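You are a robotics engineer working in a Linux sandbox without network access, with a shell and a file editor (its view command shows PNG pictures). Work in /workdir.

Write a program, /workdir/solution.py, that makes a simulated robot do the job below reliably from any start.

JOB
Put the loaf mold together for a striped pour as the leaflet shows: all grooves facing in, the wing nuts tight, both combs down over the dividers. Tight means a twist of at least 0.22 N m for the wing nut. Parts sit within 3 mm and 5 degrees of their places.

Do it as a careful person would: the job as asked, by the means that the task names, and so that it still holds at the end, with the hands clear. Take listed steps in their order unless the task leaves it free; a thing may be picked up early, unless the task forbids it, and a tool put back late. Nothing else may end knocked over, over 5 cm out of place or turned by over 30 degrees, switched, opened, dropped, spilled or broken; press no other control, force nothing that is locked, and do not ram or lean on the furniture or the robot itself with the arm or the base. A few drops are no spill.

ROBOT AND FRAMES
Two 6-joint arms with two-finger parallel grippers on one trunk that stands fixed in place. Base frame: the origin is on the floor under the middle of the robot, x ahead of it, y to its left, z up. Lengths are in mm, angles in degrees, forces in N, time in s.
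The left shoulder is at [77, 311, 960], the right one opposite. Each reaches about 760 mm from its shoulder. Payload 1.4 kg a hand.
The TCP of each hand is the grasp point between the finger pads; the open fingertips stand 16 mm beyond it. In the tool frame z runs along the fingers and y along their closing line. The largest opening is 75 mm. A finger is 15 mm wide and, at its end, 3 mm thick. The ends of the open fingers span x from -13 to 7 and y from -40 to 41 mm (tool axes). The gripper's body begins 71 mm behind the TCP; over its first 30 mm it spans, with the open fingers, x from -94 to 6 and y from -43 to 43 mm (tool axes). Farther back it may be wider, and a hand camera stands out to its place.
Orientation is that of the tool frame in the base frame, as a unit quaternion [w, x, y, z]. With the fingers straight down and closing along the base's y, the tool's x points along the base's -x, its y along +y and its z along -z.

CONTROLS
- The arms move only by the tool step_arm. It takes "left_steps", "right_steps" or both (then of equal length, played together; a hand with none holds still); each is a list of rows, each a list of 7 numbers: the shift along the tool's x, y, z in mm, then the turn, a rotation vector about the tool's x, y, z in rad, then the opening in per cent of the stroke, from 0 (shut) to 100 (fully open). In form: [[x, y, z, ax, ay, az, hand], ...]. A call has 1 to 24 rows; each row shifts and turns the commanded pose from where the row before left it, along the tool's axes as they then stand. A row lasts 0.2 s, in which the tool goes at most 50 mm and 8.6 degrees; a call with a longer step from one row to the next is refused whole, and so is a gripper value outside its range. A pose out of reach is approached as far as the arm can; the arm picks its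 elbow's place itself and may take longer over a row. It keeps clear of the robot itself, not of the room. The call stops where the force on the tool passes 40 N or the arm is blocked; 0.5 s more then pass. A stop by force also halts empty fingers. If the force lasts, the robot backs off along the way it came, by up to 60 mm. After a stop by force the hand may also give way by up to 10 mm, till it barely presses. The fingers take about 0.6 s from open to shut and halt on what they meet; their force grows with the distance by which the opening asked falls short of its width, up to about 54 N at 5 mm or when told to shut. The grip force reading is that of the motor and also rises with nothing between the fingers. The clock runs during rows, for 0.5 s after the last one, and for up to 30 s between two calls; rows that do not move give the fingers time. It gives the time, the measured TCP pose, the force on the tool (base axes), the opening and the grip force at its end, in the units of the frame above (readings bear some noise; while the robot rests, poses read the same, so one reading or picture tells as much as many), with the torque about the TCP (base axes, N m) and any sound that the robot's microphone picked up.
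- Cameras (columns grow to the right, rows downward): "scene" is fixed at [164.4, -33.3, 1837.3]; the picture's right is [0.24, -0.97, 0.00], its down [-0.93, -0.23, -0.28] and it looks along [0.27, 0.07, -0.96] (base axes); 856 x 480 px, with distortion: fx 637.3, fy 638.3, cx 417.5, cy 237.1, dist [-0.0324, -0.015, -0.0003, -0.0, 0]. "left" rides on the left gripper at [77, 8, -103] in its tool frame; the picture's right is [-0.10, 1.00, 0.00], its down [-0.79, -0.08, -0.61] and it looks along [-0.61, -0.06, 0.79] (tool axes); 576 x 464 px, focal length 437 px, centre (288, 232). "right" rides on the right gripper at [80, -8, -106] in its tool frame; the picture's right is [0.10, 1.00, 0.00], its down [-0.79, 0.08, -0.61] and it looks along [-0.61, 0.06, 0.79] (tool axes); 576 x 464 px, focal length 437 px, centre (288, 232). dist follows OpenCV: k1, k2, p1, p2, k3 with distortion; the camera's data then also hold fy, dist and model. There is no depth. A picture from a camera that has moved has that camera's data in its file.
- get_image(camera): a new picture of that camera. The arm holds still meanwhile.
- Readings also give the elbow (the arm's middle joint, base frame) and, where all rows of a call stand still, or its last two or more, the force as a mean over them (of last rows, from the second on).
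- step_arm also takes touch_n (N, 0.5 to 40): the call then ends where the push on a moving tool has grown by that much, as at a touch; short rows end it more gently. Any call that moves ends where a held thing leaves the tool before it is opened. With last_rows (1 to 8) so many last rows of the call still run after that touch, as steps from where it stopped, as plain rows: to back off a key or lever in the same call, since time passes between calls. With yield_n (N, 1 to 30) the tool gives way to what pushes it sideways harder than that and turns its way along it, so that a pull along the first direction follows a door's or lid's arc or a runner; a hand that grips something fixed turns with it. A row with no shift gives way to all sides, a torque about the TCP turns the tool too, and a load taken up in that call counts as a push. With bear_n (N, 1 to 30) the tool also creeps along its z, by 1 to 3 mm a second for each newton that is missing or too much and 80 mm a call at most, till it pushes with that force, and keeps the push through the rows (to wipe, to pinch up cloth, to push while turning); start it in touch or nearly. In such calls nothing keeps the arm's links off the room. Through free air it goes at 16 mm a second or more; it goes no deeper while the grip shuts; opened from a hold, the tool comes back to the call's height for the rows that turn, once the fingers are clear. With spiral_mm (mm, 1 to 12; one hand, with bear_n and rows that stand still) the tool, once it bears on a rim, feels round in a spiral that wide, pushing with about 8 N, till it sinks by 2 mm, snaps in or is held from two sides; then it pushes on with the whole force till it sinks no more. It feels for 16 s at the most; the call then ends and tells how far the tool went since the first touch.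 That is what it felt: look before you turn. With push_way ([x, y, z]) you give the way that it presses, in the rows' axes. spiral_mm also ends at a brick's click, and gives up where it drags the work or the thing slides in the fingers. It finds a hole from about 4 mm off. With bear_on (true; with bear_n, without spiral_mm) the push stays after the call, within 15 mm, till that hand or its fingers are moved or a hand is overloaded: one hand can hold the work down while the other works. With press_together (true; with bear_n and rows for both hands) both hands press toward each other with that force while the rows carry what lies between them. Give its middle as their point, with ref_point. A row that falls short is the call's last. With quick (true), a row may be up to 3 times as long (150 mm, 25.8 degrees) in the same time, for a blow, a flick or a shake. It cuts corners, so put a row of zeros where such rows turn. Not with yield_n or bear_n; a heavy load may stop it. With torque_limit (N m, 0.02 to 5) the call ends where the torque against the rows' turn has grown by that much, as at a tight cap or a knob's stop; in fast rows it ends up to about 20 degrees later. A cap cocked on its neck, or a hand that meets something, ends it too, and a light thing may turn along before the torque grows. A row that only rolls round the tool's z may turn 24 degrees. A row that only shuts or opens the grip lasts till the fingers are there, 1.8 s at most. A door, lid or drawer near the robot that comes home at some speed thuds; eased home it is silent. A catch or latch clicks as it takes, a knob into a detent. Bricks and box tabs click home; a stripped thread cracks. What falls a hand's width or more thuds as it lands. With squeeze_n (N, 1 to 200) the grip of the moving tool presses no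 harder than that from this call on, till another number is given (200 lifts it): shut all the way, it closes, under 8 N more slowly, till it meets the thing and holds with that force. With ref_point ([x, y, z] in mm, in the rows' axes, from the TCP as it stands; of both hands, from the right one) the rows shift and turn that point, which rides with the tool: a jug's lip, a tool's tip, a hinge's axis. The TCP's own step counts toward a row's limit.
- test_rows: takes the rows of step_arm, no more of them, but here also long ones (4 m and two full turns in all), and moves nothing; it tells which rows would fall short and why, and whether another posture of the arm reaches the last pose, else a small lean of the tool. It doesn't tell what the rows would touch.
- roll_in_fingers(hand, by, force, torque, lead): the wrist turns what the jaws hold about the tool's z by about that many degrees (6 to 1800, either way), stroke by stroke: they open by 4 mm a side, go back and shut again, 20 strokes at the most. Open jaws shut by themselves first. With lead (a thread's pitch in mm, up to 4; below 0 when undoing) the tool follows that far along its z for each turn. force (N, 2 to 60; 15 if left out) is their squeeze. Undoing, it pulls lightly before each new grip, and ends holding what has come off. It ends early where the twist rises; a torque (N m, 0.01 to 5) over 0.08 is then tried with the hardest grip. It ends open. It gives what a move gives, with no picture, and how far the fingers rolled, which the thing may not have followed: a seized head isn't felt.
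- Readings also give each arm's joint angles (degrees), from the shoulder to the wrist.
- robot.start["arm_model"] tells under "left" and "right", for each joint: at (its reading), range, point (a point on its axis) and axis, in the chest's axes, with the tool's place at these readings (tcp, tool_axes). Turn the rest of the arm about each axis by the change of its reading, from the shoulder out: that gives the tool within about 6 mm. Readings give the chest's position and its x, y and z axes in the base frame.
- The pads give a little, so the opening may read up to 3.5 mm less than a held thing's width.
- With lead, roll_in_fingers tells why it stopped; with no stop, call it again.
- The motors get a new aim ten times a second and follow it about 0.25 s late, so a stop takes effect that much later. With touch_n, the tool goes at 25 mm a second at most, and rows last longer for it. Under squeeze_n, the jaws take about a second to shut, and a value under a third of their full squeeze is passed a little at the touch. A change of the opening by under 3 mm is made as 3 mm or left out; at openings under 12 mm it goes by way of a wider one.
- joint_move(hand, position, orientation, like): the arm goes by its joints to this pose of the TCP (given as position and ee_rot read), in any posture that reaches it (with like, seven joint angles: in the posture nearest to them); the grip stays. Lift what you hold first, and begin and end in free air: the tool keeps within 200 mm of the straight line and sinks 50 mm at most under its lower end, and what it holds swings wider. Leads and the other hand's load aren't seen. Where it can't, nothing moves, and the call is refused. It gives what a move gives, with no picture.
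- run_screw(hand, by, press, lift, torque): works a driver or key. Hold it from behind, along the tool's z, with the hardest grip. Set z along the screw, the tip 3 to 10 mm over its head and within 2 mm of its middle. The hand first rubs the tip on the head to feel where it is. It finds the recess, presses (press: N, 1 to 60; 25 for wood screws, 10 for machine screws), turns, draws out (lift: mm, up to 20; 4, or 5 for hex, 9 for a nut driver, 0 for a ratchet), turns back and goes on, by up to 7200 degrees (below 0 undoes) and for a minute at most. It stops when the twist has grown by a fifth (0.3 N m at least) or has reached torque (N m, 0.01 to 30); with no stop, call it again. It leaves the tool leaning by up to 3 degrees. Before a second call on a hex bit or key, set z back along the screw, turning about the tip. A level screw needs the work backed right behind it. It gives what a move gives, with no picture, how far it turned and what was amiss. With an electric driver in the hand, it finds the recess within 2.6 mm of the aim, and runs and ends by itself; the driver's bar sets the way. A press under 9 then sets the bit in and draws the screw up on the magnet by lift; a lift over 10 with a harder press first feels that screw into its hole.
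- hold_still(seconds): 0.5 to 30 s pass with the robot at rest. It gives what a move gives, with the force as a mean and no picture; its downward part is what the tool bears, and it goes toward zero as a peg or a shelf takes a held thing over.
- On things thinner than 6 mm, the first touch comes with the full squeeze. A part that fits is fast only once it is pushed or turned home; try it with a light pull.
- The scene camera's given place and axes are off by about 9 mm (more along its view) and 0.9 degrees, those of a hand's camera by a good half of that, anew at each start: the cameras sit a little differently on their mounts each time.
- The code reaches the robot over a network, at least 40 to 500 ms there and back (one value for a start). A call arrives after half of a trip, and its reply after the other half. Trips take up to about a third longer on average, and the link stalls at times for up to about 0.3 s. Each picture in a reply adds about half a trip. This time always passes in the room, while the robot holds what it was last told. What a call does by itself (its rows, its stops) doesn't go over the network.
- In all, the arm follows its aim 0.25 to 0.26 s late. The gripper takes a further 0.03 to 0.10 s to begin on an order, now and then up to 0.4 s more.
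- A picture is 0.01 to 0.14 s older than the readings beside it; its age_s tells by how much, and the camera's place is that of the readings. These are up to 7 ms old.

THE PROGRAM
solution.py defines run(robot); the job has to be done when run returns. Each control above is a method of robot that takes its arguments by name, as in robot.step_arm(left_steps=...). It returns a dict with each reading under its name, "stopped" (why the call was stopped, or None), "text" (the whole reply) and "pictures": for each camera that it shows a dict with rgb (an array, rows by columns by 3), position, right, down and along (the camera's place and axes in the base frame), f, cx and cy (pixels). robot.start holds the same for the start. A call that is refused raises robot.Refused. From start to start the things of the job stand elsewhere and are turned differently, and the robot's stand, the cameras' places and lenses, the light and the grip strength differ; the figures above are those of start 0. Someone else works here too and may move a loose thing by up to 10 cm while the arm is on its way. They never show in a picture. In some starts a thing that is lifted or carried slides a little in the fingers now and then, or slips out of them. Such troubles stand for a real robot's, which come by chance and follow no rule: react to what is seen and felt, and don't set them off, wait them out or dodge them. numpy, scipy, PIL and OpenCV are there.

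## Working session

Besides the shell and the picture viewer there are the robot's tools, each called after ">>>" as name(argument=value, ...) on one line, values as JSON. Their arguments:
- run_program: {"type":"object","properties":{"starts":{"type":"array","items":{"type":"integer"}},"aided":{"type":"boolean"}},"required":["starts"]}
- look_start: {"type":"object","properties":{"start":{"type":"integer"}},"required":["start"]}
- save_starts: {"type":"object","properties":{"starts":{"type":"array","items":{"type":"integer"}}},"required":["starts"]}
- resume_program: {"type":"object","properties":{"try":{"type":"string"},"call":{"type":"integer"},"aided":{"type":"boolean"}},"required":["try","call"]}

Start 0 reads:
t: 0.0
left_position: [262.0, 460.0, 1000.6]
left_ee_rot: [0.002, -0.001, 1.0, 0.006]
left_force: [-0.1, 0.7, -0.5]
left_wrist_torque: [0.02, -0.01, 0.01]
left_finger_gap: 74.9
left_grasp_force: 0.0
left_joint angles: [-32.8, 4.2, 0.0, 95.5, 79.7, 90.5, -32.7]
left_elbow: [93.0, 320.9, 1222.9]
right_position: [262.1, -464.3, 962.9]
right_ee_rot: [0.0, 0.001, 1.0, -0.006]
right_force: [0.8, -0.1, 0.9]
right_wrist_torque: [0.0, 0.03, -0.04]
right_finger_gap: 74.9
right_grasp_force: 0.2
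right_joint angles: [-33.4, 4.9, 0.0, 103.3, 71.3, 90.6, -33.3]
right_elbow: [96.2, -324.0, 1223.0]
chest position: [0.0, 0.1, 960.1]
chest axes: [[1.0, -0.0002, 0.0], [0.0002, 1.0, 0.0], [0.0, 0.0, 1.0]]
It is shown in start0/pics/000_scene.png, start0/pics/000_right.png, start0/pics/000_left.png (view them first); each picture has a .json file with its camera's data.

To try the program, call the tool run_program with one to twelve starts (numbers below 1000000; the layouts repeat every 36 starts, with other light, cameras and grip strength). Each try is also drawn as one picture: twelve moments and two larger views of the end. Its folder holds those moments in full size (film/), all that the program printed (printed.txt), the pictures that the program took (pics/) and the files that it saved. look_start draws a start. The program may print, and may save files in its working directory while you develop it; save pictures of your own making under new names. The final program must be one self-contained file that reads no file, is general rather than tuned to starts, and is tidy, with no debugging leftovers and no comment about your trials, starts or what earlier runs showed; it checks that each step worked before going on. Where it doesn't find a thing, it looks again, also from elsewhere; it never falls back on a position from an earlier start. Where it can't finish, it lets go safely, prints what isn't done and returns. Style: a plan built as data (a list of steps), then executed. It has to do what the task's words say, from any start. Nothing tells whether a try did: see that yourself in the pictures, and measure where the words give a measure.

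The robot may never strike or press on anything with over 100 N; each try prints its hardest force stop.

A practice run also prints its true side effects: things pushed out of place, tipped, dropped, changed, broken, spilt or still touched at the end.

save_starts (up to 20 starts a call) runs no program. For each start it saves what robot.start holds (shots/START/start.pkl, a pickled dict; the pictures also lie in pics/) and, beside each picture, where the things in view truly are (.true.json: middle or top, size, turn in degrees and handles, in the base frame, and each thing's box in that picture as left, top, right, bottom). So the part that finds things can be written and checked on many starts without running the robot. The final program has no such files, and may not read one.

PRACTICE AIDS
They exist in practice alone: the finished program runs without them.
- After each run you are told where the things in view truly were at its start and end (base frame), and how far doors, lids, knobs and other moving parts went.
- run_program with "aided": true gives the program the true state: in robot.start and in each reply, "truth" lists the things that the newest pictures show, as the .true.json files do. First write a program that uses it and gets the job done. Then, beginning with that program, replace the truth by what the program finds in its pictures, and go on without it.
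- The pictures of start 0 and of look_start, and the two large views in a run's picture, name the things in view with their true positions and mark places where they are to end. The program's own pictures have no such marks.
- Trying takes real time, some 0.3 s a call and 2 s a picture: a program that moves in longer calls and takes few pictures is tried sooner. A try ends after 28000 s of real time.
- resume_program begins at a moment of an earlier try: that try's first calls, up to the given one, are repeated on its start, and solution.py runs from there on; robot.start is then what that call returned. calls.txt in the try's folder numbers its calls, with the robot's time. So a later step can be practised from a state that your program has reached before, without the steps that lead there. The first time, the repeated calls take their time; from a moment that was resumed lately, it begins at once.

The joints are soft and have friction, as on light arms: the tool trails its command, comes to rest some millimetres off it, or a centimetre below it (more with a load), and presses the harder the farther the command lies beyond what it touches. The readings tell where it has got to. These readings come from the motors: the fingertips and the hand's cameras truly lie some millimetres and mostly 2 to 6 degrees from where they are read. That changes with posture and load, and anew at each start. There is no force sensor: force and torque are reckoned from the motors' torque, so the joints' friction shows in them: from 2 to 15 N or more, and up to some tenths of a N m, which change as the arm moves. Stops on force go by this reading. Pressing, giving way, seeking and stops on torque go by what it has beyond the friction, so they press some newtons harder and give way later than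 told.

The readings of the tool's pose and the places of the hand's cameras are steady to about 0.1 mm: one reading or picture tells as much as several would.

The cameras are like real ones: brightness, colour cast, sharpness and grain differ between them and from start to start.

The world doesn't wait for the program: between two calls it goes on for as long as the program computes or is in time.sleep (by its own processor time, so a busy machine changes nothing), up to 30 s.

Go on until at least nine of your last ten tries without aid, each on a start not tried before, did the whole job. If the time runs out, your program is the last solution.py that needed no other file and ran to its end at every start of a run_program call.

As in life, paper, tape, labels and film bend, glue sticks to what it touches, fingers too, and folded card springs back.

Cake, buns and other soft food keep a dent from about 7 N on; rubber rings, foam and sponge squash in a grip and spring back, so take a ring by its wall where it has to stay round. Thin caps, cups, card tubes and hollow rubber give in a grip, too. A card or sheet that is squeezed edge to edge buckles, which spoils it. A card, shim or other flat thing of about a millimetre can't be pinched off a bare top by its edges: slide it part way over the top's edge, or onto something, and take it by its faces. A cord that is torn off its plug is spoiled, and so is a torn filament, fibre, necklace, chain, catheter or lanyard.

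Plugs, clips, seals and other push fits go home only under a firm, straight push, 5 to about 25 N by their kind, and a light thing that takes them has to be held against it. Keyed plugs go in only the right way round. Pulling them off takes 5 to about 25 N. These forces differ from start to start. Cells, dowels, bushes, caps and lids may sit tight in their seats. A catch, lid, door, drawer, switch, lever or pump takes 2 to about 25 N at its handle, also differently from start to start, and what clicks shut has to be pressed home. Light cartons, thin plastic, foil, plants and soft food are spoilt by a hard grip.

```bash
cd /workdir; ls -laR . | head -50; cat start0/pics/*.json; nproc; free -g
```

```text
.:
total 16
drwxr-xr-x  4 agent agent 4096 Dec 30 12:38 .
drwxr-xr-x 22 root  root  4096 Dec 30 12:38 ..
drwxr-xr-x  2 agent agent 4096 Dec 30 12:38 pics
drwxr-xr-x  3 agent agent 4096 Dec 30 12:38 start0

./pics:
total 8
drwxr-xr-x 2 agent agent 4096 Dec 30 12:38 .
drwxr-xr-x 4 agent agent 4096 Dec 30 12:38 ..

./start0:
total 12
drwxr-xr-x 3 agent agent 4096 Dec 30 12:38 .
drwxr-xr-x 4 agent agent 4096 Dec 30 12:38 ..
drwxr-xr-x 2 agent agent 4096 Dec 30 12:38 pics

./start0/pics:
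total 1176
drwxr-xr-x 2 agent agent   4096 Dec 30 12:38 .
drwxr-xr-x 3 agent agent   4096 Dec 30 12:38 ..
-rw-r--r-- 1 agent agent    197 Jan  1  1970 000_left.json
-rw-r--r-- 1 agent agent 347471 Jan  1  1970 000_left.png
-rw-r--r-- 1 agent agent    197 Jan  1  1970 000_right.json
-rw-r--r-- 1 agent agent 298351 Jan  1  1970 000_right.png
-rw-r--r-- 1 agent agent    271 Jan  1  1970 000_scene.json
-rw-r--r-- 1 agent agent 533152 Jan  1  1970 000_scene.png
{"position": [184.5, 466.1, 1103.9], "right": [0.0968, 0.9952, 0.0132], "down": [0.7851, -0.0845, 0.6136], "along": [0.6118, -0.0491, -0.7895], "f": 436.6, "cx": 288.0, "cy": 232.0, "age_s": 0.047}{"position": [182.6, -471.2, 1069.9], "right": [-0.0956, 0.9954, -0.0119], "down": [0.7869, 0.0829, 0.6115], "along": [0.6095, 0.049, -0.7912], "f": 436.6, "cx": 288.0, "cy": 232.0, "age_s": 0.039}{"position": [164.4, -33.3, 1837.3], "right": [0.239, -0.971, 0.0], "down": [-0.9328, -0.2296, -0.2777], "along": [0.2696, 0.0664, -0.9607], "f": 637.3, "cx": 417.5, "cy": 237.1, "fy": 638.3, "dist": [-0.0324, -0.015, -0.0003, -0.0, 0], "model": "radial", "age_s": 0.045}2
               total        used        free      shared  buff/cache   available
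Mem:               3           0           3           0           0           3
Swap:              0           0           0
```

View /workdir/start0/pics/000_scene.png

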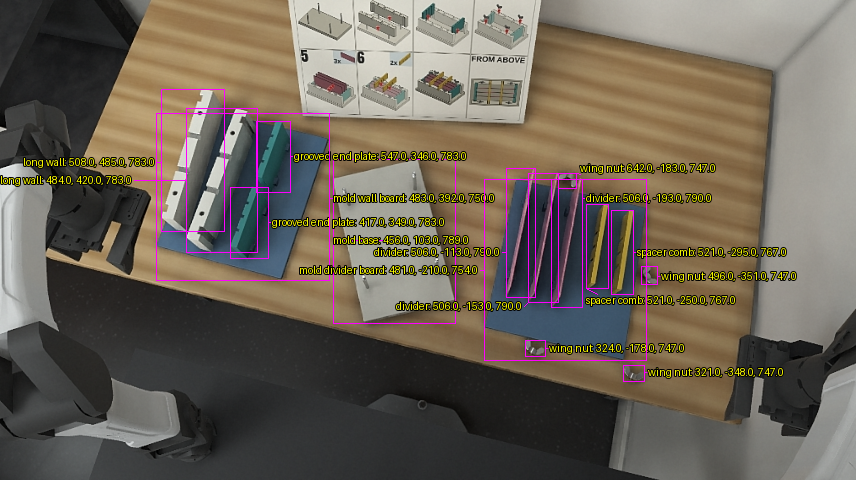

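View /workdir/start0/pics/000_right.png

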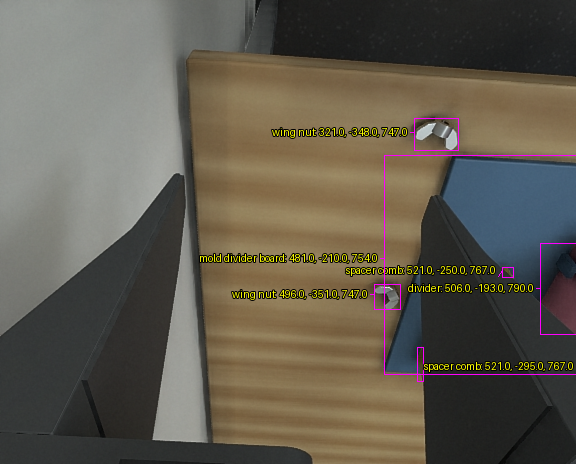

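View /workdir/start0/pics/000_left.png

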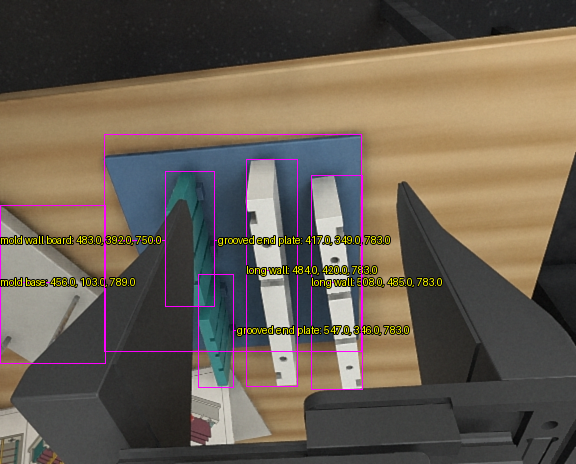

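>>> save_starts(starts=[0,1,2,3,4,5,6,7,8,9,10,11,12,13,14,15,16,17,18,19])

```text
shots/0: start.pkl, pics/000_scene.true.json, pics/000_right.true.json, pics/000_left.true.json
shots/1: start.pkl, pics/000_scene.true.json, pics/000_right.true.json, pics/000_left.true.json
shots/2: start.pkl, pics/000_scene.true.json, pics/000_right.true.json, pics/000_left.true.json
shots/3: start.pkl, pics/000_scene.true.json, pics/000_right.true.json, pics/000_left.true.json
shots/4: start.pkl, pics/000_scene.true.json, pics/000_right.true.json, pics/000_left.true.json
shots/5: start.pkl, pics/000_scene.true.json, pics/000_right.true.json, pics/000_left.true.json
shots/6: start.pkl, pics/000_scene.true.json, pics/000_right.true.json, pics/000_left.true.json
shots/7: start.pkl, pics/000_scene.true.json, pics/000_right.true.json, pics/000_left.true.json
shots/8: start.pkl, pics/000_scene.true.json, pics/000_right.true.json, pics/000_left.true.json
shots/9: start.pkl, pics/000_scene.true.json, pics/000_right.true.json, pics/000_left.true.json
shots/10: start.pkl, pics/000_scene.true.json, pics/000_right.true.json, pics/000_left.true.json
shots/11: start.pkl, pics/000_scene.true.json, pics/000_right.true.json, pics/000_left.true.json
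shots/12: start.pkl, pics/000_scene.true.json, pics/000_right.true.json, pics/000_left.true.json
shots/13: start.pkl, pics/000_scene.true.json, pics/000_right.true.json, pics/000_left.true.json
shots/14: start.pkl, pics/000_scene.true.json, pics/000_right.true.json, pics/000_left.true.json
shots/15: start.pkl, pics/000_scene.true.json, pics/000_right.true.json, pics/000_left.true.json
shots/16: start.pkl, pics/000_scene.true.json, pics/000_right.true.json, pics/000_left.true.json
shots/17: start.pkl, pics/000_scene.true.json, pics/000_right.true.json, pics/000_left.true.json
shots/18: start.pkl, pics/000_scene.true.json, pics/000_right.true.json, pics/000_left.true.json
shots/19: start.pkl, pics/000_scene.true.json, pics/000_right.true.json, pics/000_left.true.json
```

```bash
cd /workdir; ls -R shots | head -30; cat shots/0/pics/*scene*.true.json; python3 -c "
import pickle
d=pickle.load(open('shots/0/start.pkl','rb'))
for k,v in d.items():
    if k!='pictures': print(k,v)
"; python3 -V; pip list 2>/dev/null; which gcc g++ cc
```

```text
shots:
0
1
10
11
12
13
14
15
16
17
18
19
2
3
4
5
6
7
8
9

shots/0:
pics
start.pkl

shots/0/pics:
000_left.json
000_left.png
000_left.true.json
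{"time_s": 0.0, "things": [{"name": "mold base", "centre": [456.0, 103.0, 789.0], "size": [270.0, 160.0, 98.0], "yaw": 27.0, "tilt": 0, "foot_top_z": [740.0, 838.0], "box": [333, 159, 455, 323]}, {"name": "long wall", "centre": [508.0, 485.0, 783.0], "size": [250.0, 22.0, 70.0], "yaw": -177.0, "tilt": 0, "foot_top_z": [748.0, 818.0], "box": [161, 89, 224, 231]}, {"name": "grooved end plate", "centre": [547.0, 346.0, 783.0], "size": [12.0, 111.0, 70.0], "yaw": -91.0, "tilt": 0, "foot_top_z": [748.0, 818.0], "box": [256, 121, 290, 192]}, {"name": "long wall", "centre": [484.0, 420.0, 783.0], "size": [250.0, 22.0, 70.0], "yaw": -1.0, "tilt": 0, "foot_top_z": [748.0, 818.0], "box": [186, 108, 257, 252]}, {"name": "grooved end plate", "centre": [417.0, 349.0, 783.0], "size": [12.0, 111.0, 70.0], "yaw": -91.0, "tilt": 0, "foot_top_z": [748.0, 818.0], "box": [230, 187, 268, 258]}, {"name": "divider", "centre": [506.0, -113.0, 790.0], "size": [209.0, 3.0, 85.0], "yaw": 0.0, "tilt": 2, "foot_top_z": [748.0, 833.0], "box": [506, 168, 535, 297]}, {"name": "divider", "centre": [506.0, -153.0, 790.0], "size": [209.0, 3.0, 85.0], "yaw": 0.0, "tilt": 2, "foot_top_z": [748.0, 833.0], "box": [528, 173, 558, 302]}, {"name": "divider", "centre": [506.0, -193.0, 790.0], "size": [209.0, 3.0, 85.0], "yaw": 0.0, "tilt": 2, "foot_top_z": [748.0, 833.0], "box": [551, 179, 582, 307]}, {"name": "spacer comb", "centre": [521.0, -250.0, 767.0], "size": [8.0, 144.0, 38.0], "yaw": -90.0, "tilt": 0, "foot_top_z": [748.0, 786.0], "box": [586, 204, 608, 288]}, {"name": "spacer comb", "centre": [521.0, -295.0, 767.0], "size": [8.0, 144.0, 38.0], "yaw": -90.0, "tilt": 0, "foot_top_z": [748.0, 786.0], "box": [611, 210, 633, 294]}, {"name": "wing nut", "centre": [496.0, -351.0, 747.0], "size": [35.0, 15.0, 19.0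], "yaw": 34.0, "tilt": 90, "foot_top_z": [740.0, 755.0], "box": [641, 266, 657, 284]}, {"name": "wing nut", "centre": [321.0, -348.0, 747.0], "size": [35.0, 15.0, 19.0], "yaw": 76.0, "tilt": 90, "foot_top_z": [740.0, 755.0], "box": [623, 365, 644, 381]}, {"name": "wing nut", "centre": [642.0, -183.0, 747.0], "size": [35.0, 15.0, 19.0], "yaw": -111.0, "tilt": 90, "foot_top_z": [740.0, 755.0], "box": [558, 173, 576, 188]}, {"name": "wing nut", "centre": [324.0, -178.0, 747.0], "size": [35.0, 15.0, 19.0], "yaw": 73.0, "tilt": 90, "foot_top_z": [740.0, 755.0], "box": [525, 340, 545, 356]}, {"name": "mold wall board", "centre": [483.0, 392.0, 750.0], "size": [240.0, 280.0, 20.0], "yaw": -91.0, "tilt": 0, "foot_top_z": [740.0, 760.0], "box": [156, 113, 329, 280]}, {"name": "mold divider board", "centre": [481.0, -210.0, 754.0], "size": [240.0, 280.0, 28.0], "yaw": -90.0, "tilt": 0, "foot_top_z": [740.0, 768.0], "box": [484, 179, 646, 360]}]}stopped None
text t: 0.0
left_position: [262.0, 460.0, 1000.6]
left_ee_rot: [0.002, -0.001, 1.0, 0.006]
left_force: [-0.1, 0.7, -0.5]
left_wrist_torque: [0.02, -0.01, 0.01]
left_finger_gap: 74.9
left_grasp_force: 0.0
left_joint angles: [-32.8, 4.2, 0.0, 95.5, 79.7, 90.5, -32.7]
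left_elbow: [93.0, 320.9, 1222.9]
right_position: [262.1, -464.3, 962.9]
right_ee_rot: [0.0, 0.001, 1.0, -0.006]
right_force: [0.8, -0.1, 0.9]
right_wrist_torque: [0.0, 0.03, -0.04]
right_finger_gap: 74.9
right_grasp_force: 0.2
right_joint angles: [-33.4, 4.9, 0.0, 103.3, 71.3, 90.6, -33.3]
right_elbow: [96.2, -324.0, 1223.0]
chest position: [0.0, 0.1, 960.1]
chest axes: [[1.0, -0.0002, 0.0], [0.0002, 1.0, 0.0], [0.0, 0.0, 1.0]]
t 0.0
left_position [262.0, 460.0, 1000.6]
left_ee_rot [0.002, -0.001, 1.0, 0.006]
left_force [-0.1, 0.7, -0.5]
left_wrist_torque [0.02, -0.01, 0.01]
left_finger_gap 74.9
left_grasp_force 0.0
left_joint angles [-32.8, 4.2, 0.0, 95.5, 79.7, 90.5, -32.7]
left_elbow [93.0, 320.9, 1222.9]
right_position [262.1, -464.3, 962.9]
right_ee_rot [0.0, 0.001, 1.0, -0.006]
right_force [0.8, -0.1, 0.9]
right_wrist_torque [0.0, 0.03, -0.04]
right_finger_gap 74.9
right_grasp_force 0.2
right_joint angles [-33.4, 4.9, 0.0, 103.3, 71.3, 90.6, -33.3]
right_elbow [96.2, -324.0, 1223.0]
chest position [0.0, 0.1, 960.1]
chest axes [[1.0, -0.0002, 0.0], [0.0002, 1.0, 0.0], [0.0, 0.0, 1.0]]
arm_model {'left': {'at': [-32.81, 4.21, 0.0, 95.52, 79.7, 90.49, -32.72], 'range': [[-148.0, 173.0], [-88.0, 118.0], [0.0, 0.0], [2.0, 175.0], [-88.0, 88.0], [2.0, 178.0], [-118.0, 118.0]], 'point': [[60.0, 300.0, -40.9], [76.8, 310.8, 0.0], [76.8, 310.8, 0.0], [93.1, 321.3, 263.3], [304.6, 457.7, 281.0], [338.4, 479.5, 207.4], [305.3, 458.5, 171.7]], 'axis': [[0.0, 0.0, -1.0], [-0.5419, 0.8405, 0.0], [0.0, 0.0, 0.0], [-0.5419, 0.8405, 0.0], [-0.5419, 0.8405, 0.0], [0.8404, 0.5418, 0.0099], [-0.0037, -0.0125, 0.9999]], 'slides': [False, False, False, False, False, False, False], 'tcp': [261.8, 460.1, 40.6], 'tool_axes': [[-1.0, -0.0015, -0.0037], [-0.0016, 0.9999, 0.0125], [0.0037, 0.0125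, -0.9999]]}, 'right': {'at': [-33.37, 4.94, 0.0, 103.32, 71.31, 90.58, -33.31], 'range': [[-148.0, 173.0], [-88.0, 118.0], [0.0, 0.0], [2.0, 175.0], [-88.0, 88.0], [2.0, 178.0], [-118.0, 118.0]], 'point': [[60.0, -300.0, -40.9], [76.7, -311.0, 0.0], [76.7, -311.0, 0.0], [95.7, -323.5, 263.0], [305.7, -461.8, 243.2], [339.1, -483.9, 169.5], [306.2, -462.6, 133.9]], 'axis': [[0.0, 0.0, 1.0], [0.5501, 0.8351, 0.0], [0.0, 0.0, 0.0], [0.5501, 0.8351, 0.0], [0.5501, 0.8351, 0.0], [-0.8351, 0.55, -0.0074], [0.0006, -0.0125, -0.9999]], 'slides': [False, False, False, False, False, False, False], 'tcp': [262.3, -464.2, 2.9], 'tool_axes': [[-1.0, 0.0011, -0.0006], [0.0011, 0.9999, -0.0125], [0.0006, -0.0125, -0.9999]]}}
Python 3.13.15which: no gcc in (/usr/local/sbin:/usr/local/bin:/usr/sbin:/usr/bin:/sbin:/bin)
which: no g++ in (/usr/local/sbin:/usr/local/bin:/usr/sbin:/usr/bin:/sbin:/bin)
which: no cc in (/usr/local/sbin:/usr/local/bin:/usr/sbin:/usr/bin:/sbin:/bin)
```

>>> save_starts(starts=[20,21,22,23,24,25,26,27,28,29,30,31,32,33,34,35])

```text
shots/20: start.pkl, pics/000_scene.true.json, pics/000_right.true.json, pics/000_left.true.json
shots/21: start.pkl, pics/000_scene.true.json, pics/000_right.true.json, pics/000_left.true.json
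shots/22: start.pkl, pics/000_scene.true.json, pics/000_right.true.json, pics/000_left.true.json
shots/23: start.pkl, pics/000_scene.true.json, pics/000_right.true.json, pics/000_left.true.json
shots/24: start.pkl, pics/000_scene.true.json, pics/000_right.true.json, pics/000_left.true.json
shots/25: start.pkl, pics/000_scene.true.json, pics/000_right.true.json, pics/000_left.true.json
shots/26: start.pkl, pics/000_scene.true.json, pics/000_right.true.json, pics/000_left.true.json
shots/27: start.pkl, pics/000_scene.true.json, pics/000_right.true.json, pics/000_left.true.json
shots/28: start.pkl, pics/000_scene.true.json, pics/000_right.true.json, pics/000_left.true.json
shots/29: start.pkl, pics/000_scene.true.json, pics/000_right.true.json, pics/000_left.true.json
shots/30: start.pkl, pics/000_scene.true.json, pics/000_right.true.json, pics/000_left.true.json
shots/31: start.pkl, pics/000_scene.true.json, pics/000_right.true.json, pics/000_left.true.json
shots/32: start.pkl, pics/000_scene.true.json, pics/000_right.true.json, pics/000_left.true.json
shots/33: start.pkl, pics/000_scene.true.json, pics/000_right.true.json, pics/000_left.true.json
shots/34: start.pkl, pics/000_scene.true.json, pics/000_right.true.json, pics/000_left.true.json
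shots/35: start.pkl, pics/000_scene.true.json, pics/000_right.true.json, pics/000_left.true.json
```

```bash
cd /workdir; python3 -c "
import numpy, scipy, cv2, PIL; print(numpy.__version__, scipy.__version__, cv2.__version__, PIL.__version__)
try:
    import matplotlib; print('mpl')
except Exception as e: print(e)
"
python3 - <<'E'
import cv2
im=cv2.imread('/workdir/shots/0/pics/000_scene.png')
c=im[0:130,280:550]
cv2.imwrite('/workdir/pics/leaf0.png',cv2.resize(c,None,fx=5,fy=5,interpolation=cv2.INTER_CUBIC))
import numpy as np
ims=[cv2.imread(f'/workdir/shots/{i}/pics/000_scene.png') for i in range(0,6)]
cv2.imwrite('/workdir/pics/m0.png',np.vstack([np.hstack(ims[i:i+2]) for i in (0,2,4)]))
E
```

```text
2.3.5 1.16.1 4.12.0 12.3.0
No module named 'matplotlib'
```

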